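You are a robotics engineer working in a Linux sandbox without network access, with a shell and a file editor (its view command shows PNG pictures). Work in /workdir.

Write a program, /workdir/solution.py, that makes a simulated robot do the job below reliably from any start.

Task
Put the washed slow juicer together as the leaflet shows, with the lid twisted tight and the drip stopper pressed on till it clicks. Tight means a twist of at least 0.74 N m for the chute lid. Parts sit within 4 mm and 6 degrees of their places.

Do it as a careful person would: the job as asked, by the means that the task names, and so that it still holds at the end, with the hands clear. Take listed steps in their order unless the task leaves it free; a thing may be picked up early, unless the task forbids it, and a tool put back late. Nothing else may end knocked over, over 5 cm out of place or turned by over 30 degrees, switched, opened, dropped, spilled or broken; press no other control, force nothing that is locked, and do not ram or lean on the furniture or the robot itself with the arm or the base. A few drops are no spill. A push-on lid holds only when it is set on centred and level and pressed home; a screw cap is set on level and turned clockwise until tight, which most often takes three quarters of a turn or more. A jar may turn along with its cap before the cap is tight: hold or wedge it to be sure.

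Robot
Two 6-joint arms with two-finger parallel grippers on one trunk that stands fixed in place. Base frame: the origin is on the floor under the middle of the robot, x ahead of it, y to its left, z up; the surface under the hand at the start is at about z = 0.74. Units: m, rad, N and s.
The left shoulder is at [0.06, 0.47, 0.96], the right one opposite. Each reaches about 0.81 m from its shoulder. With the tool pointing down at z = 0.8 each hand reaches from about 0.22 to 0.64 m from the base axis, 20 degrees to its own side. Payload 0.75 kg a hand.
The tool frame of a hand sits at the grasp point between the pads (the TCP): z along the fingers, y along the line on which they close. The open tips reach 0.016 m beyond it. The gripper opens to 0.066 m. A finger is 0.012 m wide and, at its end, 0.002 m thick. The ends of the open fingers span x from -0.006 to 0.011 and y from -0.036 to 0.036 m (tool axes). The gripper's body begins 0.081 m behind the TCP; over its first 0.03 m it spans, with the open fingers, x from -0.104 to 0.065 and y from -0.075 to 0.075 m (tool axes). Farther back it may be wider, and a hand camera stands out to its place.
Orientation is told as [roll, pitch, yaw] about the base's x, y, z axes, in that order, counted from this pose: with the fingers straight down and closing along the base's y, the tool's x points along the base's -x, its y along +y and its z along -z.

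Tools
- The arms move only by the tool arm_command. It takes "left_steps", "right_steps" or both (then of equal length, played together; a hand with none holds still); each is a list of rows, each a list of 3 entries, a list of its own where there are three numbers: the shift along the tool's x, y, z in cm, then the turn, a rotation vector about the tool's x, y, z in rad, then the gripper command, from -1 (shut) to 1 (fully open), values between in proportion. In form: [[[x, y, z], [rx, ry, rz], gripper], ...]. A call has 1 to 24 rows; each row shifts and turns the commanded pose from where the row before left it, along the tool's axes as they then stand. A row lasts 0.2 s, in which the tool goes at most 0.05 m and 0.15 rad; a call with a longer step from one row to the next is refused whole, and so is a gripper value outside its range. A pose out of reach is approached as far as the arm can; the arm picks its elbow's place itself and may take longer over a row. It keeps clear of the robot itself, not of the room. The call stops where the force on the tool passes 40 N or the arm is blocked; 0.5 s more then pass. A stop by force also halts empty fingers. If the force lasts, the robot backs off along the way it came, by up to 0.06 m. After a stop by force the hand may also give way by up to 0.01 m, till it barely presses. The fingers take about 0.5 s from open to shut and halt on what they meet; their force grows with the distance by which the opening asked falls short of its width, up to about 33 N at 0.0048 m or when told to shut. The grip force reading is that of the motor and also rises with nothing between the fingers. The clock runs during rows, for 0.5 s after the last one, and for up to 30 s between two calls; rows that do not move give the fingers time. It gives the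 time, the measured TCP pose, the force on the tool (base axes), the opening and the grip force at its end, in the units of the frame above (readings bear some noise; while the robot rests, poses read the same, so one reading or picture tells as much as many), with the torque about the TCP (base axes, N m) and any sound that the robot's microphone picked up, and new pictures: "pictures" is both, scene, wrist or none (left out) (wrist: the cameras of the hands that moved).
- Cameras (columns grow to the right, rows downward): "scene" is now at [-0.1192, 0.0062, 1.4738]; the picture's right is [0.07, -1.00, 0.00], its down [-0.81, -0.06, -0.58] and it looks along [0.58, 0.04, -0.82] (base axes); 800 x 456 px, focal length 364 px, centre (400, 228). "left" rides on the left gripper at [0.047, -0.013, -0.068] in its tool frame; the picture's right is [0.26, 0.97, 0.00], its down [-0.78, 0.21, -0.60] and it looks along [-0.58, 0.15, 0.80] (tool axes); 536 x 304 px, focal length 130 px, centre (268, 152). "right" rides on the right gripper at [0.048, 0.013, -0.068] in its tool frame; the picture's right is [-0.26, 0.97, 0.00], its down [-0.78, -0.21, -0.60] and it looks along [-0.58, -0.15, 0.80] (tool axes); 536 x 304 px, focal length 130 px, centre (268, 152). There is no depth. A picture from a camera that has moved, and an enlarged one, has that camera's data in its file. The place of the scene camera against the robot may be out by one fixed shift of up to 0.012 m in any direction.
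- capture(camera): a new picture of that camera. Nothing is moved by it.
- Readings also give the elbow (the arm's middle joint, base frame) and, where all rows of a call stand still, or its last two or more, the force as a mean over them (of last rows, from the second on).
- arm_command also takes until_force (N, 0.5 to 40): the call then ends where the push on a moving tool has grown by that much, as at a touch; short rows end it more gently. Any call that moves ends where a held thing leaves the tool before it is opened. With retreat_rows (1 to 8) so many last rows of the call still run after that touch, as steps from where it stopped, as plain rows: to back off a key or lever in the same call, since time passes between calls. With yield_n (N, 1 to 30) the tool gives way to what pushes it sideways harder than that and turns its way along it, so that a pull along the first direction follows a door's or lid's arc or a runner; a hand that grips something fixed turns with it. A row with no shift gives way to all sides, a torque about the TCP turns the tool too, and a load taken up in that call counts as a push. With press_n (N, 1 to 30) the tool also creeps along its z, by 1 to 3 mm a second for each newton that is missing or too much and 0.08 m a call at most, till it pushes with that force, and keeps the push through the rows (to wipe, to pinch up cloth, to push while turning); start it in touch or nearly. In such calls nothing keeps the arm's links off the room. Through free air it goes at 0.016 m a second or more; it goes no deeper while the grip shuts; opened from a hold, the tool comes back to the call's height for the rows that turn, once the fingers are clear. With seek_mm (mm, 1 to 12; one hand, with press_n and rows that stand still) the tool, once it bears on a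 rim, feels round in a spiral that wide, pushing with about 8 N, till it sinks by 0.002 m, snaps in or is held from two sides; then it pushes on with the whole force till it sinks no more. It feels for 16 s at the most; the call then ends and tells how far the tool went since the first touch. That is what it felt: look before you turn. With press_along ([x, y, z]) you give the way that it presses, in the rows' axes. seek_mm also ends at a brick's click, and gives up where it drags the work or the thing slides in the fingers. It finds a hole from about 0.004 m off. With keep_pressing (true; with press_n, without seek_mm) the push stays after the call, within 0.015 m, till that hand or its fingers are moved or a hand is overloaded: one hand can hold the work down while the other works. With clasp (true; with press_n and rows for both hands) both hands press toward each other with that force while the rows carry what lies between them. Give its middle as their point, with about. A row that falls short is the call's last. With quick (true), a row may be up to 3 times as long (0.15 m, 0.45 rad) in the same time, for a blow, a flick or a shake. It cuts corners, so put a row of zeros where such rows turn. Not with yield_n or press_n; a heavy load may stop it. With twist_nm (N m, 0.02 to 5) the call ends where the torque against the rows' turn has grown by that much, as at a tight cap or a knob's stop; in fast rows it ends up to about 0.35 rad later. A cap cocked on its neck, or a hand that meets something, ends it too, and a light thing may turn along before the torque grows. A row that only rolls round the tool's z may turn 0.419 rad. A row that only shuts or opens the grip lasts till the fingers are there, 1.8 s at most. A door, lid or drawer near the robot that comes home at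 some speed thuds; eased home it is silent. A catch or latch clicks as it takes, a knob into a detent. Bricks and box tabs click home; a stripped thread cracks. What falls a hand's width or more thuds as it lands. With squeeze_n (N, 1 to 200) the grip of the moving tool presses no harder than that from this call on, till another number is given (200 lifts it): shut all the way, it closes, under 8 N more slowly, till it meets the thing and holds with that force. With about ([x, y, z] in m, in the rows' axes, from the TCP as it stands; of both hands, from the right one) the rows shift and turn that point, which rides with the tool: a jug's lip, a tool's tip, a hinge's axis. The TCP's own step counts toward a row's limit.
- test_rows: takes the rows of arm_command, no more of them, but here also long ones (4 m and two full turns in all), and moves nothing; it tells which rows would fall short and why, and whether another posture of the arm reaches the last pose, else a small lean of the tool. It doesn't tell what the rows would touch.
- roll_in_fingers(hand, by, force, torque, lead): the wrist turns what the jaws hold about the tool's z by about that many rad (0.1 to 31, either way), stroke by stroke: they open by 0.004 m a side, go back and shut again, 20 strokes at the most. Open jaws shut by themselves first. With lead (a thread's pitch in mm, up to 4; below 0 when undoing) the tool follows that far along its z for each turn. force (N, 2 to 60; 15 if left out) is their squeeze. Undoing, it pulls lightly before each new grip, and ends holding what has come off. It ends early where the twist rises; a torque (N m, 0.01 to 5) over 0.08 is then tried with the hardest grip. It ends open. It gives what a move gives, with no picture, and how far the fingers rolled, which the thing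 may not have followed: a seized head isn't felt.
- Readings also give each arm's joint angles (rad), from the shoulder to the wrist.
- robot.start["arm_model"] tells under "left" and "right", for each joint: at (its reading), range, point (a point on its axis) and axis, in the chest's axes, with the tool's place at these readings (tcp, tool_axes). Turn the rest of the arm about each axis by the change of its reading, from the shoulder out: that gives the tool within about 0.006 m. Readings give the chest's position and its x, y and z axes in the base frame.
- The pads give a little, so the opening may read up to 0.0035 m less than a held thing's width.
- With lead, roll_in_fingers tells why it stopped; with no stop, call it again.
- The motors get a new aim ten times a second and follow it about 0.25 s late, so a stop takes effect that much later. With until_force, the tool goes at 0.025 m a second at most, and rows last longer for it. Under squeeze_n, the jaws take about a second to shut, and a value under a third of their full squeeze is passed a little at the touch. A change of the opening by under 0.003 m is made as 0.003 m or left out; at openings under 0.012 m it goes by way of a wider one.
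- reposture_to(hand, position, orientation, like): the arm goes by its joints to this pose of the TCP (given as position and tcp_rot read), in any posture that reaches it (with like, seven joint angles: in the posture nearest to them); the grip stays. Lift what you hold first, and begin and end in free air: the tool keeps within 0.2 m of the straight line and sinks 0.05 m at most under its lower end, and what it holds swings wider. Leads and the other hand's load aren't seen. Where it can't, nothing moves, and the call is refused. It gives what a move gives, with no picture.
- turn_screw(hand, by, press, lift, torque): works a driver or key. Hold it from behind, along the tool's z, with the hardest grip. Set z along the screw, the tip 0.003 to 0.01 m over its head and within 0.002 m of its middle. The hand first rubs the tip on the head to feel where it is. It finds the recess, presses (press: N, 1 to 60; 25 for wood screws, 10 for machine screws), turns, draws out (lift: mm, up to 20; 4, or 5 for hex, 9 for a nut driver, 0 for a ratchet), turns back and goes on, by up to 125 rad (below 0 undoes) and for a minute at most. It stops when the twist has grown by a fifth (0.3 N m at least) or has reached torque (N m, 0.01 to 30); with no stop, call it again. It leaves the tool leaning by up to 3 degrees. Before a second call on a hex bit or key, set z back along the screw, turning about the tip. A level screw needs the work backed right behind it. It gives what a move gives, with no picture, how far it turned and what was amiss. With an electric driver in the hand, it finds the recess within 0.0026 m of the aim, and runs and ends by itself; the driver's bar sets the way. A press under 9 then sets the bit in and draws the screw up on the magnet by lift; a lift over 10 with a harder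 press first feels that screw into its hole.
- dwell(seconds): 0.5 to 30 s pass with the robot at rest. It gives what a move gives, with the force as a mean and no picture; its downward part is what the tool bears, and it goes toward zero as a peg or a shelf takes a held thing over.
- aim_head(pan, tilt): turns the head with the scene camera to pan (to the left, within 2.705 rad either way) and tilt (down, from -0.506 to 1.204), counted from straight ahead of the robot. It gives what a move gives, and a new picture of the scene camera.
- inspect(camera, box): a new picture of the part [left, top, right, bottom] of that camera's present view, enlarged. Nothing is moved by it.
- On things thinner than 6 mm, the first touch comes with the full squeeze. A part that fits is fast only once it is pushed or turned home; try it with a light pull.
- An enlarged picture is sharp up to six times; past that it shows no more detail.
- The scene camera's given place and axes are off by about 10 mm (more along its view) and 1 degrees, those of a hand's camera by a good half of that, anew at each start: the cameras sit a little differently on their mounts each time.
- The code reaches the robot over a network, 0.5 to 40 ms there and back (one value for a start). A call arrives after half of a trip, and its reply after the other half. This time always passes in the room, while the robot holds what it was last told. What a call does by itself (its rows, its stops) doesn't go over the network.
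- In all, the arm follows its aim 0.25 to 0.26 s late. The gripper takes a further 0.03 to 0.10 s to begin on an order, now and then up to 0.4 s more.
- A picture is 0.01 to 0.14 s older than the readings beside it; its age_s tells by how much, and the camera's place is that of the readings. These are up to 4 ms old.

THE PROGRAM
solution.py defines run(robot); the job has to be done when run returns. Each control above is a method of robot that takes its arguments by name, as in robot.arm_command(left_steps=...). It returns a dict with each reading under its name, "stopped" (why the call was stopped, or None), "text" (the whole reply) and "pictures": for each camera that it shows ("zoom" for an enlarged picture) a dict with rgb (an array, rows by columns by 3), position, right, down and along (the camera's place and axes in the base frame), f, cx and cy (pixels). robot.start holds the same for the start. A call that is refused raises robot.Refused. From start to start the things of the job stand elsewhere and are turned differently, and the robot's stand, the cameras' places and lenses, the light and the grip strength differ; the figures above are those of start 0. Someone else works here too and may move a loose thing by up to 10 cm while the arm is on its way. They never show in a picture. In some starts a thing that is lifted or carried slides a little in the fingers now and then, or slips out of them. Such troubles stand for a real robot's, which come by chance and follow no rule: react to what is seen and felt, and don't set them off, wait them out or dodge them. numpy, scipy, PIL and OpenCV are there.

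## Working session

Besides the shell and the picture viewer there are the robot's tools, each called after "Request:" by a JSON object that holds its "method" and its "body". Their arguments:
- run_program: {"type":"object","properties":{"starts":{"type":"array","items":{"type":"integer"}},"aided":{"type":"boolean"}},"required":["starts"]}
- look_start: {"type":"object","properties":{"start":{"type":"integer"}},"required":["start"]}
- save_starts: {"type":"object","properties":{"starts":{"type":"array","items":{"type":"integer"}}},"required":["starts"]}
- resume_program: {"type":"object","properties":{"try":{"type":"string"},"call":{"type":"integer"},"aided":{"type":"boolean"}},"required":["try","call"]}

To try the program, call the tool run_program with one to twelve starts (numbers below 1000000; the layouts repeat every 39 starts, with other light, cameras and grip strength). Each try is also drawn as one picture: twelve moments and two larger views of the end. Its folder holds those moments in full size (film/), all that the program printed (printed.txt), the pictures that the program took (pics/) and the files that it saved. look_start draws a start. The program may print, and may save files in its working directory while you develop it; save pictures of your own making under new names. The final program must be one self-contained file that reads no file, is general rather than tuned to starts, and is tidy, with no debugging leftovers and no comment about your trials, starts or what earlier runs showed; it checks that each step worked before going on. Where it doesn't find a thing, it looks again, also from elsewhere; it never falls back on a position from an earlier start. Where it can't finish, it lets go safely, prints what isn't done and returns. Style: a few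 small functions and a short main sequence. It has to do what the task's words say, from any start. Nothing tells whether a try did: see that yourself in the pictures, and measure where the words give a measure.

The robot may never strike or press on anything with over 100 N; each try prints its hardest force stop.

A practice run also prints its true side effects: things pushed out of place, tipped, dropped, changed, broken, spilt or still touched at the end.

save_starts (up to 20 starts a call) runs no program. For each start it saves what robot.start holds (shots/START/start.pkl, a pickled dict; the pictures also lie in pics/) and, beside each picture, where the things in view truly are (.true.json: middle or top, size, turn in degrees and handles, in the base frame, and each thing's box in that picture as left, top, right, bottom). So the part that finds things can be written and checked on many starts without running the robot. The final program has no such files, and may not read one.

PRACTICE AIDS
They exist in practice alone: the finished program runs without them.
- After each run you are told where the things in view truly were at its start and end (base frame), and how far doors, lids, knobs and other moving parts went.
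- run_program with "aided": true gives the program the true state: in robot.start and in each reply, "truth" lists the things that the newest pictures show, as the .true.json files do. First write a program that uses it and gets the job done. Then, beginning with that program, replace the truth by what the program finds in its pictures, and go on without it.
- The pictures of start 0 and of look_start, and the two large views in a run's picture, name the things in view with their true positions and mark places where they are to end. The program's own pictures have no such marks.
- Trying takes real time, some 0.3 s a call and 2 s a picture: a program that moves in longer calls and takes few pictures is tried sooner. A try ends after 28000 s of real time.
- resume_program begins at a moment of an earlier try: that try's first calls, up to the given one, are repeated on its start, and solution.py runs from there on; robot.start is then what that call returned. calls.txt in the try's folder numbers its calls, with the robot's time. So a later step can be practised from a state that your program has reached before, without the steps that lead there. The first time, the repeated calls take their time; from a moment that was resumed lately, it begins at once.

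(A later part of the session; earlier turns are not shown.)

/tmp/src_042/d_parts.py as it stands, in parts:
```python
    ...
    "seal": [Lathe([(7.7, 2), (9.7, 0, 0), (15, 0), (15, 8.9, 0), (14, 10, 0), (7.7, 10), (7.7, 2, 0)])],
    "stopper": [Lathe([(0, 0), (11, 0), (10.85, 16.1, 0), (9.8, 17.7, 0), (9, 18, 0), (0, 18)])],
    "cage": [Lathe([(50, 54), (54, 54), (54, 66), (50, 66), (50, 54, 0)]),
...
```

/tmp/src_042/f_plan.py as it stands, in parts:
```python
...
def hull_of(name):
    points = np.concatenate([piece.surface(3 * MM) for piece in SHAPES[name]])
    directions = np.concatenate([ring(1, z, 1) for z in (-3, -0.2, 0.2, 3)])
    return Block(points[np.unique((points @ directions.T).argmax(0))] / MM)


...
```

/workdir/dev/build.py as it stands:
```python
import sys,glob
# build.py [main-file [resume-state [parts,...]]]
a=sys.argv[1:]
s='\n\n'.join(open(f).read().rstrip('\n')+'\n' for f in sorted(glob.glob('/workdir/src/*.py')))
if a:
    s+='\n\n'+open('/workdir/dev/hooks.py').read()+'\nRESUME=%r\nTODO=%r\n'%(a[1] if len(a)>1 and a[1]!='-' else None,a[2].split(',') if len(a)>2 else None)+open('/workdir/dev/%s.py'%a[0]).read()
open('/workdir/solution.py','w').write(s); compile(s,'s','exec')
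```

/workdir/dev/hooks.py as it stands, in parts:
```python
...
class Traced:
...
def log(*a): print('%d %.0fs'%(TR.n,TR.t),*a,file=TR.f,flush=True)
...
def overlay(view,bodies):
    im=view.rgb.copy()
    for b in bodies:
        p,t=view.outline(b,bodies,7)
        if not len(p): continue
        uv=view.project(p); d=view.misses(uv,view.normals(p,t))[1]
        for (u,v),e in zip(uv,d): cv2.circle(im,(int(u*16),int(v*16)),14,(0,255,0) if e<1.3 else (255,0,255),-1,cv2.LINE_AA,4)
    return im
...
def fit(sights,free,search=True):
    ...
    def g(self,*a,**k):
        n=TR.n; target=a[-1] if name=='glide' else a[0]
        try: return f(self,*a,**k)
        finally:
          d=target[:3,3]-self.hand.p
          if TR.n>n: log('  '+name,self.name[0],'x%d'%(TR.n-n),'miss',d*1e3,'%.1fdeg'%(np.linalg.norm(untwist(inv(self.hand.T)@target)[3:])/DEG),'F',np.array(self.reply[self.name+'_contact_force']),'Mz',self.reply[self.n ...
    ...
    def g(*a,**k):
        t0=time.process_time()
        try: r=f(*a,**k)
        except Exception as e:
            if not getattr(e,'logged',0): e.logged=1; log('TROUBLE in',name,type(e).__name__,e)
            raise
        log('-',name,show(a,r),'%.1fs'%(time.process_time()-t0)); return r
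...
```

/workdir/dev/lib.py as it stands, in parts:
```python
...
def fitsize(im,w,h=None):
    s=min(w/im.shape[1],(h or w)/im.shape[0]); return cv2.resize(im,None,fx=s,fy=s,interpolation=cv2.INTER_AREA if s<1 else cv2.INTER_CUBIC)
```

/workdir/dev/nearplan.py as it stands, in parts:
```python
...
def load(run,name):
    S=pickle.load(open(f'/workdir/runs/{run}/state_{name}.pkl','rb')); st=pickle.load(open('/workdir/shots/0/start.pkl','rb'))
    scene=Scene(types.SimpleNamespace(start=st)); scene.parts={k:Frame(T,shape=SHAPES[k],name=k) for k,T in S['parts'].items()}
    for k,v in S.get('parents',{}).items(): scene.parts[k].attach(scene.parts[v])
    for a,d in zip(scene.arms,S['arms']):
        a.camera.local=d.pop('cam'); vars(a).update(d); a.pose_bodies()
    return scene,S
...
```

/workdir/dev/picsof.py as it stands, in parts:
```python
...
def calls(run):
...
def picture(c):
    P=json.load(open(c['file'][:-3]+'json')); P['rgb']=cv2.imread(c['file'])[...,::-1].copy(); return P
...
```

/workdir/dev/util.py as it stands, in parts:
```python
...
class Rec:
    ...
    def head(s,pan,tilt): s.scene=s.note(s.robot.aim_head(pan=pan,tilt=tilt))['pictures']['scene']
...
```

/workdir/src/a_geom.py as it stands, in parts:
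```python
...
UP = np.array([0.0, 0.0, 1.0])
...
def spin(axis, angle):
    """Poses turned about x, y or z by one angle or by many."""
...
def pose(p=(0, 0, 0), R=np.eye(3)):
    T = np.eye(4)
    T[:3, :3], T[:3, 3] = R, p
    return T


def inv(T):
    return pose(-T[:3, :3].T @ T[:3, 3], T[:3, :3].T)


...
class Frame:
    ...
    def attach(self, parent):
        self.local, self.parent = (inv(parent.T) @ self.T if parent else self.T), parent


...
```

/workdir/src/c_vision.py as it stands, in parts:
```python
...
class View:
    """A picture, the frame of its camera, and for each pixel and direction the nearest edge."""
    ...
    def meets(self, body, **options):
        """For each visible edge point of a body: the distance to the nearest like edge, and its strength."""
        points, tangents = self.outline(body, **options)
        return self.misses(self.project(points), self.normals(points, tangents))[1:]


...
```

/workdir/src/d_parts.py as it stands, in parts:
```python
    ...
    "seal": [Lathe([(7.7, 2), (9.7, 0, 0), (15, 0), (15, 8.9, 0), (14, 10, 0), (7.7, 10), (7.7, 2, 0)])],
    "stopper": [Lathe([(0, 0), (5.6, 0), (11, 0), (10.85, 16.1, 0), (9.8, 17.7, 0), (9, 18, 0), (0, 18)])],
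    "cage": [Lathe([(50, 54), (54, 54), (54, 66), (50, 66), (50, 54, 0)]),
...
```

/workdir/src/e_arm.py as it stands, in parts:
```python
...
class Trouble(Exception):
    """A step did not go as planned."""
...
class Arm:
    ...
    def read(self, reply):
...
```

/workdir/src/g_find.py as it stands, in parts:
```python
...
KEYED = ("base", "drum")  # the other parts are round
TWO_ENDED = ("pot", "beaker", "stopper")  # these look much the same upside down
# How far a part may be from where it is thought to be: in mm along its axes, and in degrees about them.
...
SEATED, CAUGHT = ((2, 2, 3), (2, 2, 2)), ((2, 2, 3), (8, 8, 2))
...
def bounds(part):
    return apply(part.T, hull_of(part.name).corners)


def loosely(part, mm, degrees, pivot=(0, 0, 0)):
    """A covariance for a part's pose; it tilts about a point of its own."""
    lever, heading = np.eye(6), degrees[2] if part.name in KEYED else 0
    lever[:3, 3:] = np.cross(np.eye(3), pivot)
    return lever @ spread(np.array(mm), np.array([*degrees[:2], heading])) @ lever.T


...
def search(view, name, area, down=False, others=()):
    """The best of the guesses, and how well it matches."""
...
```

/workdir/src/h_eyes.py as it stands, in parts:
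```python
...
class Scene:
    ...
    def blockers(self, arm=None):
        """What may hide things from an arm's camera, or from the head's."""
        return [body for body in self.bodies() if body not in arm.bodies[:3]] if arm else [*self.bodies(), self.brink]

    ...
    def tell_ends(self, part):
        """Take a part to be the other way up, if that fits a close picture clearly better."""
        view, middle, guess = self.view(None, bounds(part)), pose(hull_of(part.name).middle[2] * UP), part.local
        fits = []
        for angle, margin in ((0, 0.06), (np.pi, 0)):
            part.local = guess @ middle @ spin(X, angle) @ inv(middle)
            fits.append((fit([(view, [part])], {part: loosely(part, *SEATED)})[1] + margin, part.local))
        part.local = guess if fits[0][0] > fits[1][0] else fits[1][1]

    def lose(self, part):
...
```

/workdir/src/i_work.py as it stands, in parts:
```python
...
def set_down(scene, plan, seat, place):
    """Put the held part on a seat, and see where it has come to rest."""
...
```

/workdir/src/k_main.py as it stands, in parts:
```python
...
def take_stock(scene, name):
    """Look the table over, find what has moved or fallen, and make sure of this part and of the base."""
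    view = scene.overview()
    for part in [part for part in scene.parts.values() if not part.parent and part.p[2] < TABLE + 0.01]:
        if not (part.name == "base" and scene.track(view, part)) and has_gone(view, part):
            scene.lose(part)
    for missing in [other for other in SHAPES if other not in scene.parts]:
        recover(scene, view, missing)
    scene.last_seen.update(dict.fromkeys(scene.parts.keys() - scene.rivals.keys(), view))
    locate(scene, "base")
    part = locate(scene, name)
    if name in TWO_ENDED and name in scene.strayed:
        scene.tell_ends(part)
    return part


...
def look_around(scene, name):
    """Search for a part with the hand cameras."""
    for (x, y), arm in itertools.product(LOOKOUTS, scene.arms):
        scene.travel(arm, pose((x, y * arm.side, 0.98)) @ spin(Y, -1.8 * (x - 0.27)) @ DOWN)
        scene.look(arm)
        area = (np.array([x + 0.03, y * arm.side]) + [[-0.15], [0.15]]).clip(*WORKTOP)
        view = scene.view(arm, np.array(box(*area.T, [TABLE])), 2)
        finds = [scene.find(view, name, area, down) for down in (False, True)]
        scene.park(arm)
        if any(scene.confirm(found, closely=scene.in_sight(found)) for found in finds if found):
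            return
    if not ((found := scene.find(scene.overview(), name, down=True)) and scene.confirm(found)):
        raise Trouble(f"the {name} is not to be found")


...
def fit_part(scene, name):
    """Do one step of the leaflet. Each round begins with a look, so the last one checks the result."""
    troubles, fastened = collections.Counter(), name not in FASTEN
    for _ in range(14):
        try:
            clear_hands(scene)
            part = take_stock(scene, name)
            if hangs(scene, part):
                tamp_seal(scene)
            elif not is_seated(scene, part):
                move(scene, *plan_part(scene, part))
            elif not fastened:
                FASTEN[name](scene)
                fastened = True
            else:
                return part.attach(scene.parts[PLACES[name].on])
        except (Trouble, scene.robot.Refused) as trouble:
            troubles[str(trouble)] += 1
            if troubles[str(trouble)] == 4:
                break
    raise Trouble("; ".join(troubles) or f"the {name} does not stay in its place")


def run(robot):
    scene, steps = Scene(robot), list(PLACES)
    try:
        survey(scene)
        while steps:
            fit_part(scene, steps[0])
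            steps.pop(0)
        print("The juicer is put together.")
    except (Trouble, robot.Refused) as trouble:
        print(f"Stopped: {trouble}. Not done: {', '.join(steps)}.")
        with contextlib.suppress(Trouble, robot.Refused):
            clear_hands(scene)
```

View /workdir/view/ends.jpg

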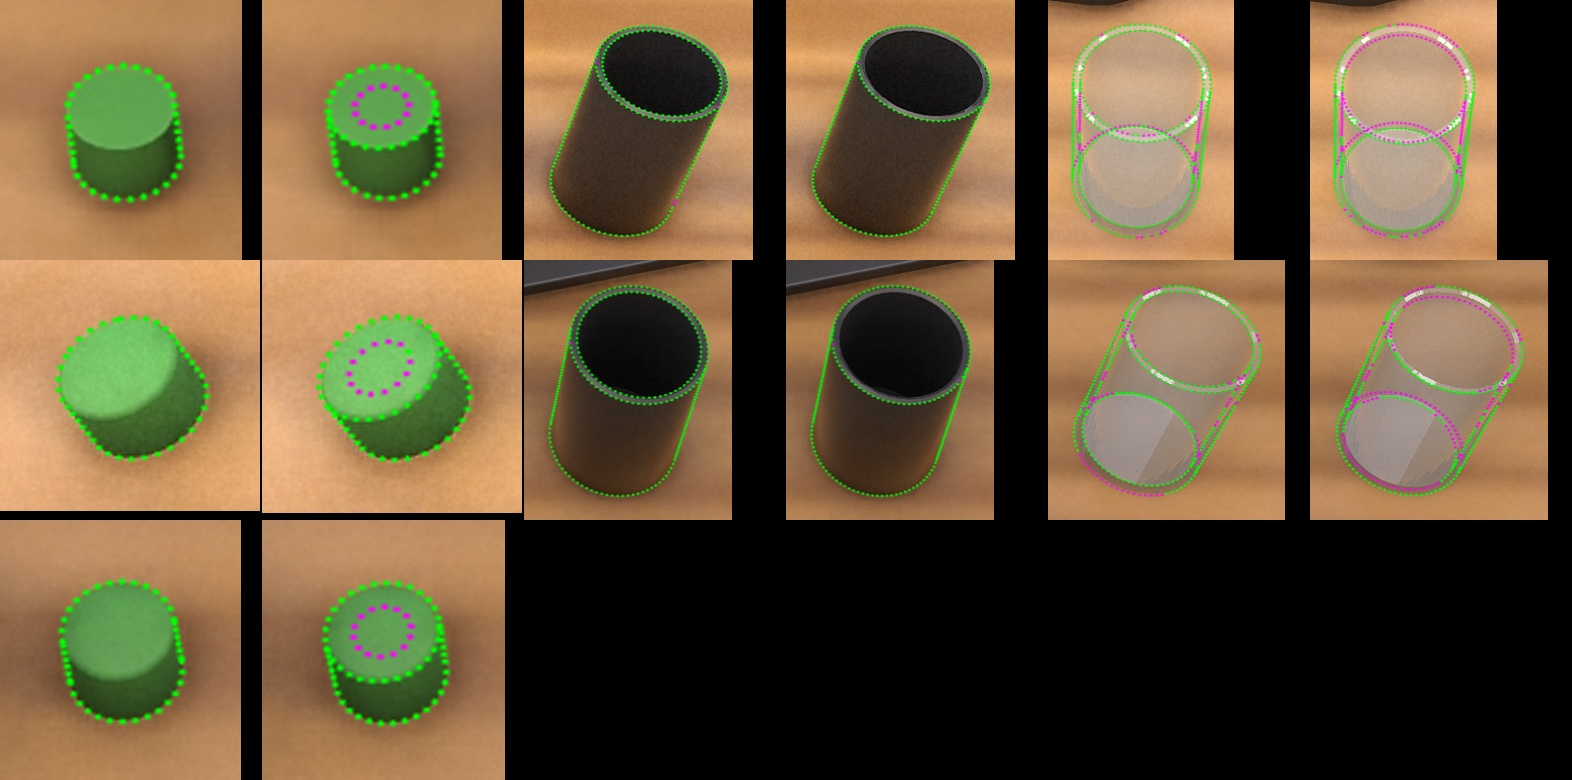

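```bash
cd /workdir; export OMP_NUM_THREADS=1 OPENBLAS_NUM_THREADS=1; python3 - <<'E'
import re
def sub(f,a,b):
    s=open(f).read(); assert a in s,(f,a); open(f,'w').write(s.replace(a,b))
sub('src/d_parts.py','[(0, 0), (5.6, 0), (11, 0), (10.85','[(0, 0), (11, 0), (10.85')
sub('src/g_find.py','TWO_ENDED = ("pot", "beaker", "stopper")  # these look much the same upside down','CUPS = ("pot", "beaker")  # these look much the same upside down')
sub('src/k_main.py','name in TWO_ENDED and','name in CUPS and')
sub('src/h_eyes.py','''        """Take a part to be the other way up, if that fits a close picture clearly better."""
        view, middle, guess = self.view(None, bounds(part)), pose(hull_of(part.name).middle[2] * UP), part.local
        fits = []
        for angle, margin in ((0, 0.06), (np.pi, 0)):
            part.local = guess @ middle @ spin(X, angle) @ inv(middle)
            fits.append((fit([(view, [part])], {part: loosely(part, *SEATED)})[1] + margin, part.local))
        part.local = guess if fits[0][0] > fits[1][0] else fits[1][1]
''','''        """Take a cup to be the other way up, if that fits a close picture clearly better."""
        view, middle, guess = self.view(None, bounds(part)), pose(hull_of(part.name).middle[2] * UP), part.local
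        scores = []
        for angle in (0, np.pi):
            part.local = guess @ middle @ spin(X, angle) @ inv(middle)
            fit([(view, [part])], {part: loosely(part, *SEATED)})
            scores.append(np.sum((view.meets(part)[0] < 1.3) - 0.6))
        if scores[1] < scores[0] + 12:
            part.local = guess
''')
E
cat > dev/endstest.py <<'E'
from picsof import *
from nearplan import load
def one(run,state,n,name,T,tag,C={}):
    if run not in C: C[run]=calls(run)
    scene,S=load(run,state); scene.head.local=S['head']; part=scene.parts[name]
    if T is not None: part.attach(None); part.local=T
    while not (C[run][n]['kind']=='inspect' and "'scene'" in C[run][n]['args']): n-=1
    P=picture(C[run][n])
    v=View(P,scene.head,scene.blockers())
    mid=pose(hull_of(name).middle[2]*UP); g=part.local; out=[]; ims=[]
    for a in (0,np.pi):
        part.local=g@mid@spin(X,a)@inv(mid)
        sh,met,_=fit([(v,[part])],{part:loosely(part,*SEATED)}); d=v.meets(part)[0]; out.append('%.0f (%.2f n%d)'%(np.sum((d<1.3)-.6),met,len(d))); ims.append(fitsize(overlay(v,[part]),260))
    print(tag,run,n,name,out,flush=True); return ims
ims=[]
for r in range(59,69):
    run='044_start%d'%r; L=open(f'/workdir/runs/{run}/log.txt').read()
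    for name,nxt in(('pot','beaker'),('beaker','sieve')):
        m=re.search(r'(?s)(\d+) \d+s - set_down(?:(?!set_down).)*?DONE '+name,L)
        if not m or not os.path.exists(f'/workdir/runs/{run}/state_{nxt}.pkl'): continue
        i=one(run,nxt,int(m.group(1)),name,None,'seat')
        if r in(60,66,67): ims+=i
H=max(i.shape[0] for i in ims); ims=[np.pad(i,((0,H-i.shape[0]),(0,262-i.shape[1]),(0,0))) for i in ims]
ims+=[np.zeros_like(ims[0])]*(-len(ims)%6)
cv2.imwrite('/workdir/view/ends.jpg',np.vstack([np.hstack(ims[k:k+6]) for k in range(0,len(ims),6)])[...,::-1])
E
cd dev; time python3 endstest.py
```

```text
seat 044_start59 94 pot ['1 (0.60 n215)', '25 (0.75 n159)']
seat 044_start59 164 beaker ['74 (0.79 n394)', '-3 (0.59 n450)']
seat 044_start60 96 pot ['68 (0.91 n222)', '47 (0.88 n170)']
seat 044_start60 133 beaker ['93 (0.84 n388)', '34 (0.67 n448)']
seat 044_start61 67 pot ['45 (0.82 n202)', '38 (0.86 n148)']
seat 044_start61 133 beaker ['-134 (0.23 n366)', '-103 (0.22 n268)']
seat 044_start62 73 pot ['55 (0.83 n234)', '46 (0.86 n175)']
seat 044_start62 107 beaker ['-120 (0.27 n363)', '-141 (0.29 n449)']
seat 044_start63 92 pot ['58 (0.82 n259)', '51 (0.86 n196)']
seat 044_start63 129 beaker ['-118 (0.33 n441)', '-156 (0.31 n530)']
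seat 044_start64 95 pot ['19 (0.69 n213)', '19 (0.72 n157)']
seat 044_start64 140 beaker ['79 (0.82 n352)', '21 (0.66 n379)']
seat 044_start65 67 pot ['26 (0.74 n189)', '23 (0.77 n141)']
seat 044_start65 132 beaker ['-53 (0.44 n327)', '-98 (0.33 n359)']
seat 044_start66 101 pot ['2 (0.61 n244)', '34 (0.79 n180)']
seat 044_start66 161 beaker ['86 (0.79 n457)', '20 (0.64 n522)']
seat 044_start67 136 beaker ['-171 (0.18 n406)', '-177 (0.16 n403)']
seat 044_start68 125 pot ['65 (0.90 n216)', '45 (0.88 n161)']
seat 044_start68 177 beaker ['-173 (0.13 n367)', '-171 (0.16 n391)']
real	0m20.459s
user	0m19.927s
sys	0m0.392s
```

```bash
cd /workdir; grep "DONE pot\|DONE beaker" runs/044_start{59,61,64}/log.txt | cut -c1-160; cd dev; sed -i 's/if r in(60,66,67)/if r in(59,61,66)/' endstest.py; OMP_NUM_THREADS=1 python3 endstest.py >/dev/null
```

```text
runs/044_start59/log.txt:99 161s DONE pot [ 1.3 -0.7  0.2] | true 418 11 z12..97 t180 y42
runs/044_start59/log.txt:169 266s DONE beaker [0.7 0.5 0. ] | true 436 149 z12..97 t0 y95
runs/044_start61/log.txt:71 93s DONE pot [0.9 0.8 0.1] | true 522 -105 z12..97 t0 y-14
runs/044_start61/log.txt:137 192s DONE beaker [1.4 0.1 0.3] | true 503 34 z12..97 t0 y-138
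runs/044_start64/log.txt:99 116s DONE pot [1.  1.1 0.2] | true 483 16 z12..97 t0 y77
runs/044_start64/log.txt:144 170s DONE beaker [0.6 0.5 0.1] | true 520 150 z12..97 t0 y-134
```

View /workdir/view/ends.jpg

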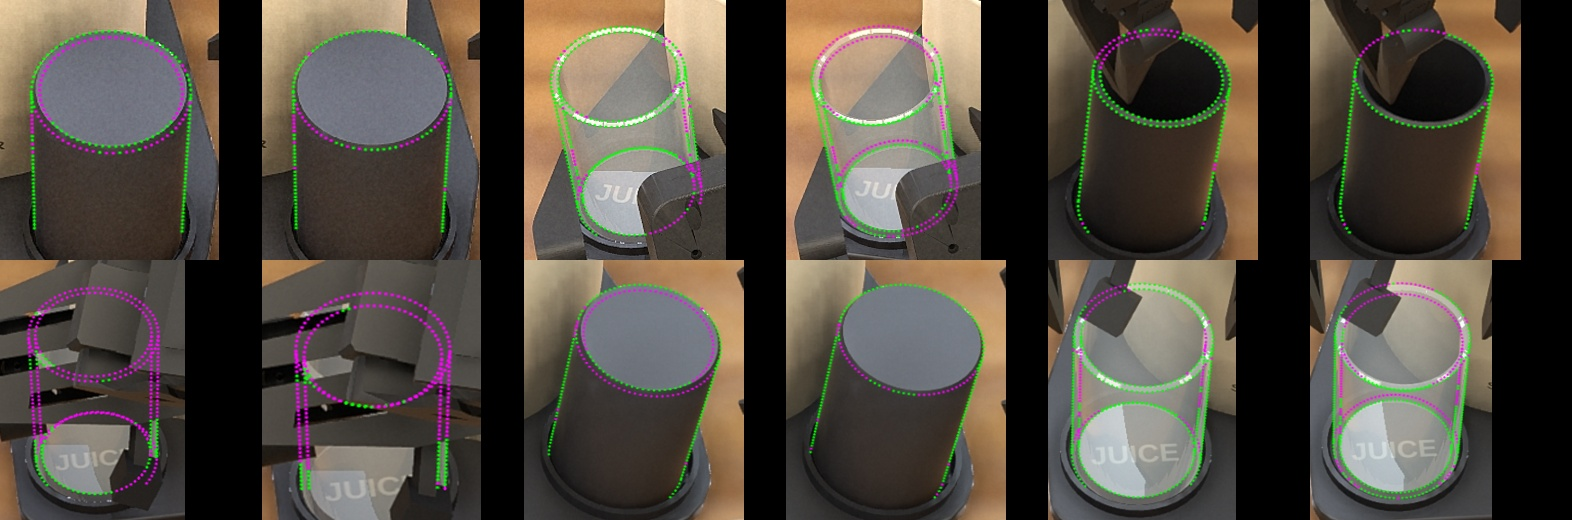

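```bash
cd /workdir; export OMP_NUM_THREADS=1 OPENBLAS_NUM_THREADS=1; cat src/_head.py; grep -n "class Trouble" -A8 src/*.py | head -30; python3 - <<'E'
def sub(f,a,b):
    s=open(f).read(); assert a in s,(f,a); open(f,'w').write(s.replace(a,b))
sub('src/h_eyes.py','if scores[1] < scores[0] + 12:','if scores[1] < max(scores[0] + 12, 0):')
E
cat src/e_arm.py
```

```text
"""Put the slow juicer together in the order of its leaflet.

Every part is known by its shape. Shapes are fitted to the edges in the pictures of the head camera and of
the hand cameras, which tells where the parts are, where the hands truly are, and how a part sits in the
fingers. Grasps are leant outward, since the juicer stands beyond the reach of a hand that points down.
"""
import collections
import contextlib
import copy
import functools
import itertools
import math

import cv2
import numpy as np
from scipy.linalg import block_diag
from scipy.spatial import ConvexHull, cKDTree
from scipy.spatial.transform import Rotation

cv2.setNumThreads(1)
RANDOM = np.random.default_rng(0)
src/e_arm.py:16:class Trouble(Exception):
src/e_arm.py-17-    """A step did not go as planned."""
src/e_arm.py-18-
src/e_arm.py-19-
src/e_arm.py-20-class Stopped(Trouble):
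src/e_arm.py-21-    """The robot ended a move early."""
src/e_arm.py-22-
src/e_arm.py-23-
src/e_arm.py-24-class Arm:
# ---------------------------------------------------------------- the arms

ELBOW, FOREARM, HAND = np.array([0.05955, 0, 0.3]), 0.3, 0.1998
REACH = 0.597  # of the wrist from the shoulder
LOWEST = np.array([-2.9, -1.7, 0.1, -2.95, 0.25, -2.95])  # joint angles that plans keep within
HIGHEST = np.array([2.9, 1.17, 2.75, 2.95, 2.1, 2.95])
SLACK = np.array([5.2, 11, 7.5, 1.5, 1.5, 3.5]) * 1e-3  # how far friction holds each joint behind its aim
MISREAD = np.r_[np.array([1, 0.8, 1.2, 2.5, 2.2, 2.5]) * DEG, 0.01, 0.01, 0.004]  # joints, then the shoulder's place
WANDER = np.array([0.15, 0.25, 0.3, 0.5, 0.5, 0.5]) * DEG  # the share of it that changes with the posture
UNKNOWN = np.diag(np.r_[WANDER, MISREAD] ** 2)
STIFFNESS = np.array([170, 210, 205, 30, 82, 18])  # of the joints, in N m a radian
DOWN = np.diag([-1.0, 1, -1, 1])
OPEN = 66 * MM


class Trouble(Exception):
    """A step did not go as planned."""


class Stopped(Trouble):
    """The robot ended a move early."""


class Arm:
    """One arm. Its joints read a little wrong; by how much is learnt from what the cameras see."""

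    def __init__(self, robot, name, side):
        self.robot, self.name, self.side = robot, name, side
        self.shoulder = np.array([0.06, 0.47 * side, 0.96])
        self.error, self.doubt = np.zeros(15), UNKNOWN
        self.upper, self.fore = (Frame(shape=shape) for shape in LINK_SHAPES)
        self.hand = Frame(shape=hand_shape(side))
        self.fingers = [Frame(parent=self.hand, shape=finger_shape(s)) for s in (1, -1)]
        self.bodies = [self.upper, self.fore, self.hand, *self.fingers]
        self.lead, self.opening, self.q, self.held, self.hold = np.zeros(6), OPEN, None, None, None
        self.heard = ""
        self.read(robot.start)
        self.camera = Frame(inv(self.reading) @ camera_pose(robot.start["pictures"][name]), self.hand)

    def links(self, q, error=None):
        """Poses of upper arm, forearm and tool at these joint readings."""
        error = self.error if error is None else error
        q = np.moveaxis(q + error[:6] + error[6:12], -1, 0)
        upper = pose(self.shoulder + error[12:]) @ spin(Z, q[0]) @ spin(Y, q[1])
        fore = upper @ pose(ELBOW) @ spin(Y, q[2])
        return upper, fore, fore @ pose(FOREARM * UP) @ spin(Z, q[3]) @ spin(Y, q[4]) @ spin(Z, q[5]) @ pose(HAND * UP)

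    def wrist(self, T):
        return T[..., :3, 3] - HAND * T[..., :3, 2] - self.shoulder - self.error[12:]

    def joints(self, T, error=None):
        """Joint readings that put the tool at these poses, or as near as it gets."""
        error = self.error if error is None else error
        x, y, z = np.moveaxis(self.wrist(T) + self.error[12:] - error[12:], -1, 0)
        upper, crook = np.linalg.norm(ELBOW), math.atan2(ELBOW[0], ELBOW[2])
        bend = np.arccos(np.clip((x * x + y * y + z * z - upper ** 2 - FOREARM ** 2) / (2 * upper * FOREARM), -1, 1))
        pitch = np.arctan2(np.hypot(x, y), z) - np.arctan2(FOREARM * np.sin(bend), upper + FOREARM * np.cos(bend))
        M = spin(Y, -pitch - bend) @ spin(Z, -np.arctan2(y, x)) @ T
        q = [np.arctan2(y, x), pitch - crook, bend + crook, np.arctan2(M[..., 1, 2], M[..., 0, 2]),
             np.arccos(np.clip(M[..., 2, 2], -1, 1)), np.arctan2(M[..., 2, 1], -M[..., 2, 0])]
        return np.stack(q, -1) - error[:6] - error[6:12]

    def strain(self, T):
        """How awkward these tool poses are; infinite where the arm cannot take them."""
        q, spare = self.joints(T), REACH - np.linalg.norm(self.wrist(T), axis=-1)
        margin = np.minimum(q - LOWEST, HIGHEST - q).min(-1)
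        cost = 3 * np.maximum(1 - spare / 0.02, 0) ** 2 + 3 * np.maximum(1 - margin / 0.25, 0) ** 2
        return np.where((spare > 0) & (margin > 0), cost + 0.15 * (q[..., [3, 5]] ** 2).sum(-1), np.inf)

    def read(self, reply):
        rotation = Rotation.from_euler("xyz", reply[self.name + "_tcp_rot"]).as_matrix()
        self.reading = pose(reply[self.name + "_position"], rotation) @ DOWN
        self.width, self.torque, self.reply = reply[self.name + "_grip_width"], reply[self.name + "_moment"][2], reply
        self.heard += reply["text"].partition("heard:")[2]
        q = self.joints(self.reading, np.zeros(15))
        keep = 1 if self.q is None else math.exp(-np.linalg.norm(q - self.q) / 1.5)
        fade = np.r_[np.full(6, keep), np.ones(9)]
        self.q, self.error = q, self.error * fade
        self.doubt = self.doubt * np.outer(fade, fade) + np.diag(np.r_[(1 - keep ** 2) * WANDER ** 2, np.zeros(9)])
        self.pose_bodies()

    def pose_bodies(self):
        self.upper.local, self.fore.local, self.hand.local = self.links(self.q)
        for finger, side in zip(self.fingers, (1, -1)):
            finger.local = pose((0, side * self.width / 2, 0))

    def sensitivity(self):
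        """How the tool's pose, in its own axes, depends on each of the errors."""
        back = inv(self.links(self.q)[2])
        return np.array([untwist(back @ self.links(self.q, self.error + d)[2]) for d in np.eye(15) * 1e-4]).T * 1e4

    def hand_doubt(self, doubt):
        H = self.sensitivity()
        return H @ doubt @ H.T + spread(0.4, 0.15)

    def learn(self, doubt, doubt_left):
        """The hand's frame has been fitted to pictures: take that into the errors."""
        before, seen = self.hand_doubt(doubt), self.hand.local
        gain = doubt @ self.sensitivity().T @ np.linalg.inv(before)
        self.error = self.error + gain @ untwist(inv(self.links(self.q)[2]) @ seen)
        self.doubt = doubt - gain @ (before - doubt_left) @ gain.T
        self.error[:6] += wrap(self.joints(seen) - self.q)
        self.pose_bodies()

    def command(self, aims, **options):
        """Send the rows that lead from each aim (joint readings) to the next."""
        grip = float(np.clip(2 * self.opening / OPEN - 1, -1, 1))
        poses, rows = self.links(np.array(aims), np.zeros(15))[2], []
        for A, B in zip(poses, poses[1:]):
            count = 1 + int((np.linalg.norm(untwist(inv(A) @ B).reshape(2, 3), axis=1) / [0.049, 0.148]).max())
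            for k in range(count):
                step = untwist(inv(between(A, B, k / count)) @ between(A, B, (k + 1) / count)).round(7)
                rows.append([(100 * step[:3]).tolist(), step[3:].tolist(), grip])
        for first in range(0, len(rows), 24):
            self.read(self.robot.arm_command(**{self.name + "_steps": rows[first:first + 24]}, **options))
            if self.reply["stopped"]:
                self.lead = np.zeros(6)
                raise Stopped(f"the {self.name} arm was stopped: {self.reply['stopped']}")
        self.lead = aims[-1] - self.q
        if "out of reach" in self.reply["text"]:
            self.lead = self.lead.clip(-SLACK, SLACK)

    def relax(self):
        self.command([self.q + self.lead, self.q])

    def set_opening(self, opening, **options):
        self.opening = opening
        self.command([self.q + self.lead] * 3, **options)

    def give(self, q):
        """How far beyond these readings the joints are aimed for each newton that the fingertips push down."""
        tips = (self.links(q[..., None, :] + 1e-4 * np.eye(7, 6))[2] @ [0.004, 0, 0.016, 1])[..., 2]
        return (tips[..., 6:] - tips[..., :6]) * 1e4 / STIFFNESS

    def bear_down(self, q, newtons):
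        aim = q + newtons * self.give(q)
        self.command([*np.linspace(self.q + self.lead, aim, 6), aim])

    def follow(self, way, pace=1.0, touching=False, push=0, **options):
        """Move through joint readings, each aim leading its joint by what friction holds it back."""
        way = np.concatenate([[self.q], *(np.linspace(a, b, 2 + int(np.abs(b - a).max() / 0.03))[1:]
                                          for a, b in zip([self.q, *way], way))])
        poses = self.links(way)[2]
        moves = np.array([untwist(inv(A) @ B) for A, B in zip(poses, poses[1:])]).reshape(-1, 2, 3)
        effort = np.c_[np.linalg.norm(moves, axis=2) / [0.042, 0.13], np.abs(np.diff(way, axis=0)) / 0.2].max(1)
        effort = np.r_[0, np.cumsum(effort / pace + 1e-9)]
        calls = math.ceil(effort[-1] / 21)
        count = math.ceil(effort[-1] / calls + min(effort[-1], 2))
        speed = np.minimum(3, np.minimum(np.arange(count, 0, -1), np.arange(count) + 1))
        for call in range(calls):
            marks = (call + np.r_[0, np.cumsum(speed)] / speed.sum()) * effort[-1] / calls
            stops = np.array([np.interp(marks, effort, joint) for joint in way.T]).T
            leads = SLACK * np.clip(np.diff(stops, axis=0) / 2e-4, -1, 1)
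            self.command([self.q + self.lead, *(stops[1:] + leads + push * self.give(stops[1:]))], **options)
            if not touching:
                expected = np.where(np.abs(leads[-1]) == SLACK, leads[-1], self.lead.clip(-SLACK, SLACK))
                self.lead += (expected - self.lead) * min(0.3 + 0.05 * effort[-1] * pace, 0.8)
        if not touching and self.miss(poses[-1]) > 0.025:
            self.relax()
            raise Trouble(f"something holds the {self.name} arm back")

    def weights(self):
        """What counts in a miss of the tool: the foot of a held part, and sideways more than up or down."""
        foot = self.held.local[:3, 3] if self.held else np.zeros(3)
        shift = np.diag([1, 1, 0.6]) @ self.hand.T[:3, :3] @ np.c_[np.eye(3), np.cross(np.eye(3), foot).T]
        return np.r_[shift, 0.04 * np.eye(6)[3:]]

    def miss(self, target):
        return np.linalg.norm(self.weights() @ untwist(inv(self.hand.T) @ target))

    def trim(self, target, within, tries=4, **options):
        """Correct a small miss. The big joints move in jerks, so they are used only where it pays."""
        for _ in range(tries):
            if self.miss(target) < within:
                break
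            J, d = self.weights() @ self.sensitivity()[:, :6], self.weights() @ untwist(inv(self.hand.T) @ target)
            choices = []
            for big in itertools.product((0, 1), repeat=3):
                used = J * [*big, 1, 1, 1]
                step = np.linalg.solve(used.T @ used + 0.012 ** 2 * np.eye(6), used.T @ d)
                step /= max(1, np.abs(step).max() / 0.08)
                choices.append((np.sum((J @ step - d) ** 2) + sum(big) * 0.8 * MM ** 2, step))
            self.follow([self.q + min(choices, key=lambda choice: choice[0])[1]], 0.5, **options)
        return self.miss(target) < within

    def glide(self, *targets, pace=0.5, **options):
        """Move the tool in straight lines through poses."""
        way = self.joints(np.array([between(A, B, share) for A, B in zip((self.hand.T, *targets), targets)
                                    for share in np.linspace(0, 1, 5)[1:]]))
        if np.abs(np.diff([self.q, *way], axis=0)).max() > 0.6:
            raise Trouble(f"the {self.name} arm has no straight way there")
        self.follow(way, pace, **options)
```

```bash
cd /workdir; export OMP_NUM_THREADS=1 OPENBLAS_NUM_THREADS=1; python3 - <<'E'
def sub(f,a,b):
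    s=open(f).read(); assert a in s,(f,a); open(f,'w').write(s.replace(a,b))
sub('src/e_arm.py','''class Arm:
''','''class Missing(Trouble):
    """A part is nowhere to be seen."""


class Arm:
''')
sub('src/k_main.py','raise Trouble(f"the {name} is not to be found")','raise Missing(f"the {name} is not to be found")')
sub('src/k_main.py','''        except (Trouble, scene.robot.Refused) as trouble:
            troubles[str(trouble)] += 1
            if troubles[str(trouble)] == 4:
''','''        except Exception as trouble:
            troubles[str(trouble)] += 1
            if troubles[str(trouble)] == (2 if isinstance(trouble, Missing) else 4):
''')
sub('src/k_main.py','''    except (Trouble, robot.Refused) as trouble:''','''    except Exception as trouble:''')
sub('src/k_main.py','contextlib.suppress(Trouble, robot.Refused)','contextlib.suppress(Exception)')
E
grep -A4 "left the tool\|has left\|slipped" runs/0[23]*/log.txt runs/042*/log.txt 2>/dev/null | grep -v "  fit\|per view" | cut -c1-190 | head -60; cat dev/fake.py | head -50; cat dev/main_slip.py
```

```text
runs/020_start4/log.txt:395 459s    ! arm_command stopped in row 7 (left hand): the held thing left the tool; the commanded pose is now the measured one
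runs/020_start4/log.txt:395 459s TROUBLE in set_down Stopped the left arm was stopped: stopped in row 7 (left hand): the held thing left the tool; the commanded pose is now the measured one
runs/020_start4/log.txt-396 460s - lose basket 0.0s
runs/020_start4/log.txt-398 463s   glide l x1 miss [ 0.4 -0.1  1.6] 0.3deg F [-10.9   5.   -4.4] Mz -0.07 w10.9
runs/020_start4/log.txt-399 466s - clear_hands  0.3s
--
runs/020_start4/log.txt:663 832s    ! arm_command stops so far: 3, the hardest at 40 N | stopped in row 4 (left hand): the held thing left the tool; the commanded pose is now the measured on
runs/020_start4/log.txt-663 832s   glide l x1 miss [0.6 0.1 4. ] 0.4deg F [-4.6  4.1 -2.5] Mz -0.04 w0.0
runs/020_start4/log.txt:663 832s TROUBLE in pick_up Stopped the left arm was stopped: stopped in row 4 (left hand): the held thing left the tool; the commanded pose is now the measured one
runs/020_start4/log.txt-664 833s    ! arm_command stops so far: 3, the hardest at 40 N
runs/020_start4/log.txt-664 833s - lose lid 0.0s
runs/020_start4/log.txt-665 834s    ! arm_command stops so far: 3, the hardest at 40 N
runs/020_start4/log.txt-666 836s    ! arm_command stops so far: 3, the hardest at 40 N
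--
runs/020_start7/log.txt:87 133s    ! arm_command stopped in row 16 (right hand): the held thing left the tool; the commanded pose is now the measured one
runs/020_start7/log.txt:87 133s TROUBLE in set_down Stopped the right arm was stopped: stopped in row 16 (right hand): the held thing left the tool; the commanded pose is now the measured on
runs/020_start7/log.txt-88 134s - lose beaker 0.0s
runs/020_start7/log.txt-90 141s   glide r x1 miss [0.9 1.8 7.8] 0.6deg F [ 5.4 14.  -6.1] Mz 0.11 w45.4
runs/020_start7/log.txt-91 147s - clear_hands  0.4s
--
runs/021_start15/log.txt:249 324s    ! arm_command stops so far: 1, the hardest at 47 N | stopped in row 4 (right hand): the held thing left the tool; the commanded pose is now the measured 
runs/021_start15/log.txt-249 324s   glide r x1 miss [ 0.3 -1.8  2.9] 0.6deg F [-1.  -0.1  0.2] Mz -0.09 w0.0
runs/021_start15/log.txt:249 324s TROUBLE in pick_up Stopped the right arm was stopped: stopped in row 4 (right hand): the held thing left the tool; the commanded pose is now the measured on
runs/021_start15/log.txt:249 324s TROUBLE lid the right arm was stopped: stopped in row 4 (right hand): the held thing left the tool; the commanded pose is now the measured one
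runs/021_start15/log.txt-250 325s    ! arm_command stops so far: 1, the hardest at 47 N
runs/021_start15/log.txt-250 325s - lose lid 0.0s
runs/021_start15/log.txt-251 326s    ! arm_command stops so far: 1, the hardest at 47 N
runs/021_start15/log.txt-252 328s    ! arm_command stops so far: 1, the hardest at 47 N
--
runs/022_start39/log.txt:229 426s    ! arm_command stopped in row 4 (left hand): the held thing left the tool; the commanded pose is now the measured one
runs/022_start39/log.txt:229 426s TROUBLE in set_down Stopped the left arm was stopped: stopped in row 4 (left hand): the held thing left the tool; the commanded pose is now the measured one
runs/022_start39/log.txt-230 426s - lose drum 0.0s
runs/022_start39/log.txt-232 429s   glide l x1 miss [ 1.  -0.   3.4] 0.5deg F [-0.3 -0.1 -4.9] Mz -0.05 w11.0
runs/022_start39/log.txt-233 433s   travel l miss 8
runs/022_start39/log.txt-233 433s - clear_hands  0.2s
--
runs/022_start49/log.txt:719 1059s    ! arm_command stopped in row 1 (right hand): the held thing left the tool; the commanded pose is now the measured one
runs/022_start49/log.txt:719 1059s TROUBLE in set_down Stopped the right arm was stopped: stopped in row 1 (right hand): the held thing left the tool; the commanded pose is now the measured 
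runs/022_start49/log.txt-720 1060s - lose lid 0.0s
runs/022_start49/log.txt-722 1063s   glide r x1 miss [-0.3  0.4  1.9] 0.7deg F [12.5  2.4 -3.1] Mz -0.12 w58.8
runs/022_start49/log.txt-723 1067s   travel r miss 10
runs/022_start49/log.txt-723 1067s - clear_hands  0.3s
--
runs/023_start40/log.txt:164 190s    ! arm_command stopped in row 1 (left hand): the held thing left the tool; the commanded pose is now the measured one
runs/023_start40/log.txt:164 190s TROUBLE in clear_hands Stopped the left arm was stopped: stopped in row 1 (left hand): the held thing left the tool; the commanded pose is now the measured 
runs/023_start40/log.txt-165 191s - lose drum 0.0s
runs/023_start40/log.txt-167 194s   glide l x1 miss [2.7 0.3 1.6] 0.2deg F [ 0.8 -0.7 -5.7] Mz 0.0 w11.2
runs/023_start40/log.txt-168 198s   travel l miss 2
runs/023_start40/log.txt-168 198s - clear_hands  0.2s
--
runs/025_start95/log.txt:733 827s    ! arm_command stopped in row 1 (right hand): the held thing left the tool; the commanded pose is now the measured one
runs/025_start95/log.txt-733 827s   glide r x1 miss [-0.6 -0.7 -0.9] 8.6deg F [-2.  -3.6 -2.6] Mz 0.06 w0.0
runs/025_start95/log.txt:733 827s TROUBLE in line_up Stopped the right arm was stopped: stopped in row 1 (right hand): the held thing left the tool; the commanded pose is now the measured on
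runs/025_start95/log.txt-734 828s - lose hopper 0.0s
runs/025_start95/log.txt-736 832s   glide r x1 miss [-0.4 -1.1 -0.3] 0.2deg F [-2.8 -1.7  0.4] Mz -0.05 w11.0
runs/025_start95/log.txt-737 836s   travel r miss 4
runs/025_start95/log.txt-737 836s - clear_hands  0.2s
--
runs/027_start96/log.txt:346 372s    ! arm_command stopped in row 6 (left hand): the held thing left the tool; the commanded pose is now the measured one
runs/027_start96/log.txt:346 372s TROUBLE in set_down Stopped the left arm was stopped: stopped in row 6 (left hand): the held thing left the tool; the commanded pose is now the measured one
# runs solution.py against a kinematic stand-in (no pictures) to catch plain errors
import sys,pickle,json,types,os; sys.path.insert(0,'/workdir/dev'); import util, numpy as np
from scipy.spatial.transform import Rotation as Rot
os.makedirs('/tmp/fake'+sys.argv[1],exist_ok=True); os.chdir('/tmp/fake'+sys.argv[1])
G={}; exec(compile(open('/workdir/solution.py').read(),'solution.py','exec'),G)
class Robot:
    Refused=ValueError
    def __init__(s,st):
        s.start=pickle.load(open(f'/workdir/shots/{st}/start.pkl','rb')); s.start['truth']=json.load(open(f'/workdir/shots/{st}/pics/000_scene.true.json'))['things']
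        if len(sh:=st_shift)==3:
            c,n=np.cos(np.radians(sh[2])),np.sin(np.radians(sh[2]))
            for t in s.start['truth']:
                x,y=t['centre'][0]-.5,t['centre'][1]; t['centre'][:2]=.5+c*x-n*y+sh[0],n*x+c*y+sh[1]; t['yaw']+=sh[2]
        s.r={k:v for k,v in s.start.items() if k not in('pictures',)}; s.start['text']='';s.r.update(text='',stopped=None); s.w=0; s.A={}; s.cmd={}
    def arm_command(s,**k):
        for h in('left','right'):
            if h+'_steps' in k:
                A=s.A.setdefault(h,G['Arm'](s,h,1 if h=='left' else -1)); p,R=s.cmd.get(h) or util.pose(s.r,h); assert len(k[h+'_steps'])<=24
                for d,v,g in k[h+'_steps']:
                    assert np.linalg.norm(d)<=5 and np.linalg.norm(v)<=.15,(d,v)
                    p=p+R@np.array(d)/100; R=R@util.rv2R(v); s.r['time']+=.2
                    aim=A.joints(G['pose'](p,R)); A.q=A.q.clip(aim-G['SLACK'],aim+G['SLACK'])
                s.cmd[h]=p,R; T=A.links(A.q)[2]; p,R=T[:3,3],T[:3,:3]
                s.r[h+'_position']=p; s.r[h+'_tcp_rot']=Rot.from_matrix(R@util.D).as_euler('xyz'); s.r[h+'_grip_width']=max((g+1)*.033,s.w if g==-1 else 0)
        s.r['time']+=.5
        s.r['text']='heard: snap'
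        s.r['stopped']=None
        if 'twist_nm' in k:
            s.tw=getattr(s,'tw',0)+1; s.r['stopped']='torque' if s.tw>2 else None
        if s.r['stopped']: s.cmd={}
        return dict(s.r)
    def aim_head(s,**k): return dict(s.r,pictures=s.start['pictures'])
    def inspect(s,camera,box): return dict(s.r,pictures={'zoom':s.start['pictures'][camera]})
for st in sys.argv[1:]:
    tag=st; st,*st_shift=st.split(','); st_shift=[float(v) for v in st_shift]; rb=Robot(st)
    G['fit']=G['_fit']=lambda sights,free,search=True:(G['collections'].defaultdict(lambda:1.,{G['Frame']():1.}),1.,np.eye(6*len(free))*1e-6)
    G['View'].find_edges=lambda s,w=0:None; G['overlay']=lambda v,b:v.rgb
    G['Scene'].orient=lambda s,p:None; G['shows']=lambda s,p:True; G['has_gone']=lambda v,p,l=0:False
    def fa(scene):
        for n in G['SHAPES']: scene.parts[n]=G['Frame'](G['true_pose'](n),shape=G['SHAPES'][n],name=n)
    G['Scene'].find_all=fa; G['View'].since=lambda s,e,b:s; G['recover']=lambda sc,v,n:sc.parts.__setitem__(n,sc.lost.pop(n))
    g=G.setdefault('_grasp',G['grasp'])
    def grasp(arm,part): rb.w=arm.hold.grip.width/1e3; g(arm,part)
    G['grasp']=grasp
    G['run'](rb); print(tag,'time',round(rb.r['time']),'calls',G['TR'].n,[l.strip() for l in open('log.txt') if 'TROUBLE' in l],'none',[l.split()[3] for l in open('log.txt') if 'PLAN' in l and 'None' in l],'worst',max((float(l.split('cost ')[1].split()[0]),l.split()[3]) for l in open('log.txt') if ' cost ' in l and 'PLAN seal' not in l),flush=True)
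_run,_fit_part,_survey,_cal,_Scene=run,fit_part,survey,Scene.calibrate_head,Scene
def fit_part(scene,name):
    if TODO and name not in TODO or name in SKIP: return
    save_state(scene,name); _fit_part(scene,name); log('DONE',name,misfit(scene.parts[name],scene.seat(name)),'| true',tr(name))
def cal(scene):
    global QUIET
    log('found',list(scene.parts)); h=scene.head.local; _cal(scene); QUIET=False; log('head',untwist(inv(h)@scene.head.local)/([MM]*3+[DEG]*3))
    for p in scene.parts.values(): log(est(p),'| true',tr(p.name))
Scene.calibrate_head=cal
SKIP=[]
def run(robot):
    global TR,QUIET,Scene,survey
    TR=robot=Traced(robot); QUIET=not RESUME
    try:
        if RESUME:
            path=find_state(robot,RESUME); scene=load_state(robot,path); Scene=lambda r:scene; survey=lambda s:None
            SKIP.extend(list(PLACES)[:list(PLACES).index(RESUME)])
        _run(robot)
        if robot.start.get('truth'): robot.inspect(camera='scene',box=[250,80,560,257]); log('END',' | '.join(n+' '+str(tr(n)) for n in SHAPES))
        log('cpu %.0f'%time.process_time())
    except Exception:
        log(traceback.format_exc()); print(traceback.format_exc()[-600:])

CHANCE=0.42; DROPPED=set(); GONE=[]; ARMED=[None]; RNG=[None]
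_cmd=Arm.command
def command(self,aims,**o):
    if ARMED[0] is self and self.held and len(aims)>4:
        ARMED[0]=None; k=int(RNG[0].uniform(.15,.9)*len(aims)); name=self.held.name; DROPPED.add(name); send=self.robot.arm_command; w=self.width
        class R:
            def arm_command(_,**a):
                rows=a[self.name+'_steps'][:k+3]
                for r in rows[k:]: r[2]=float(min(1,2*(w+.014)/OPEN-1))
                return send(**{self.name+'_steps':rows})
        real,self.robot=self.robot,R()
        try: _cmd(self,aims[:24])
        finally: self.robot=real
        log('DROP',name,'row',k,'of',len(aims),est(self.held)); raise Stopped('the held thing left the tool')
    return _cmd(self,aims,**o)
Arm.command=command
_lower=lower
def lower(scene,plan,seat,place):
    if RNG[0] is None: RNG[0]=np.random.default_rng(int(abs(TR.start['left_position'][0])*1e4)+int(abs(TR.start['right_position'][1])*1e4))
    name=plan.arm.held.name
    if name not in DROPPED:
        DROPPED.add(name)
        if RNG[0].uniform()<CHANCE: ARMED[0]=plan.arm
    return _lower(scene,plan,seat,place)
_rec=recover
def recover(s,v,n): return n in GONE or _rec(s,v,n)
_fp=fit_part
def fit_part(scene,name):
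    if PLACES[name].on in GONE or name in('lid',) and 'drum' in GONE: GONE.append(name); return
    try: _fp(scene,name)
    except Trouble as e:
        log('FAIL',name,e,'| true',tr(name)); print('FAIL',name,e); GONE.append(name)
        if name in('drum','cage','basket','auger','seal'): raise
```

```bash
cd /workdir; export OMP_NUM_THREADS=1 OPENBLAS_NUM_THREADS=1; python3 dev/build.py main_log; time python3 dev/fake.py 3; python3 dev/build.py; awk 'length>120' solution.py | head; python3 -m pyflakes solution.py 2>&1 | head; wc solution.py; grep -n "open(\|pickle\|truth" solution.py | head; cp solution.py /tmp/final_045.py; cp -r src /tmp/src_045
```

```text
The juicer is put together.
3 time 363 calls 483 [] none [] worst (9.8, 'cage')
python3.13: No module named pyflakes
 1815 11391 88645 solution.py
real	0m54.334s
user	0m54.015s
sys	0m0.264s
```

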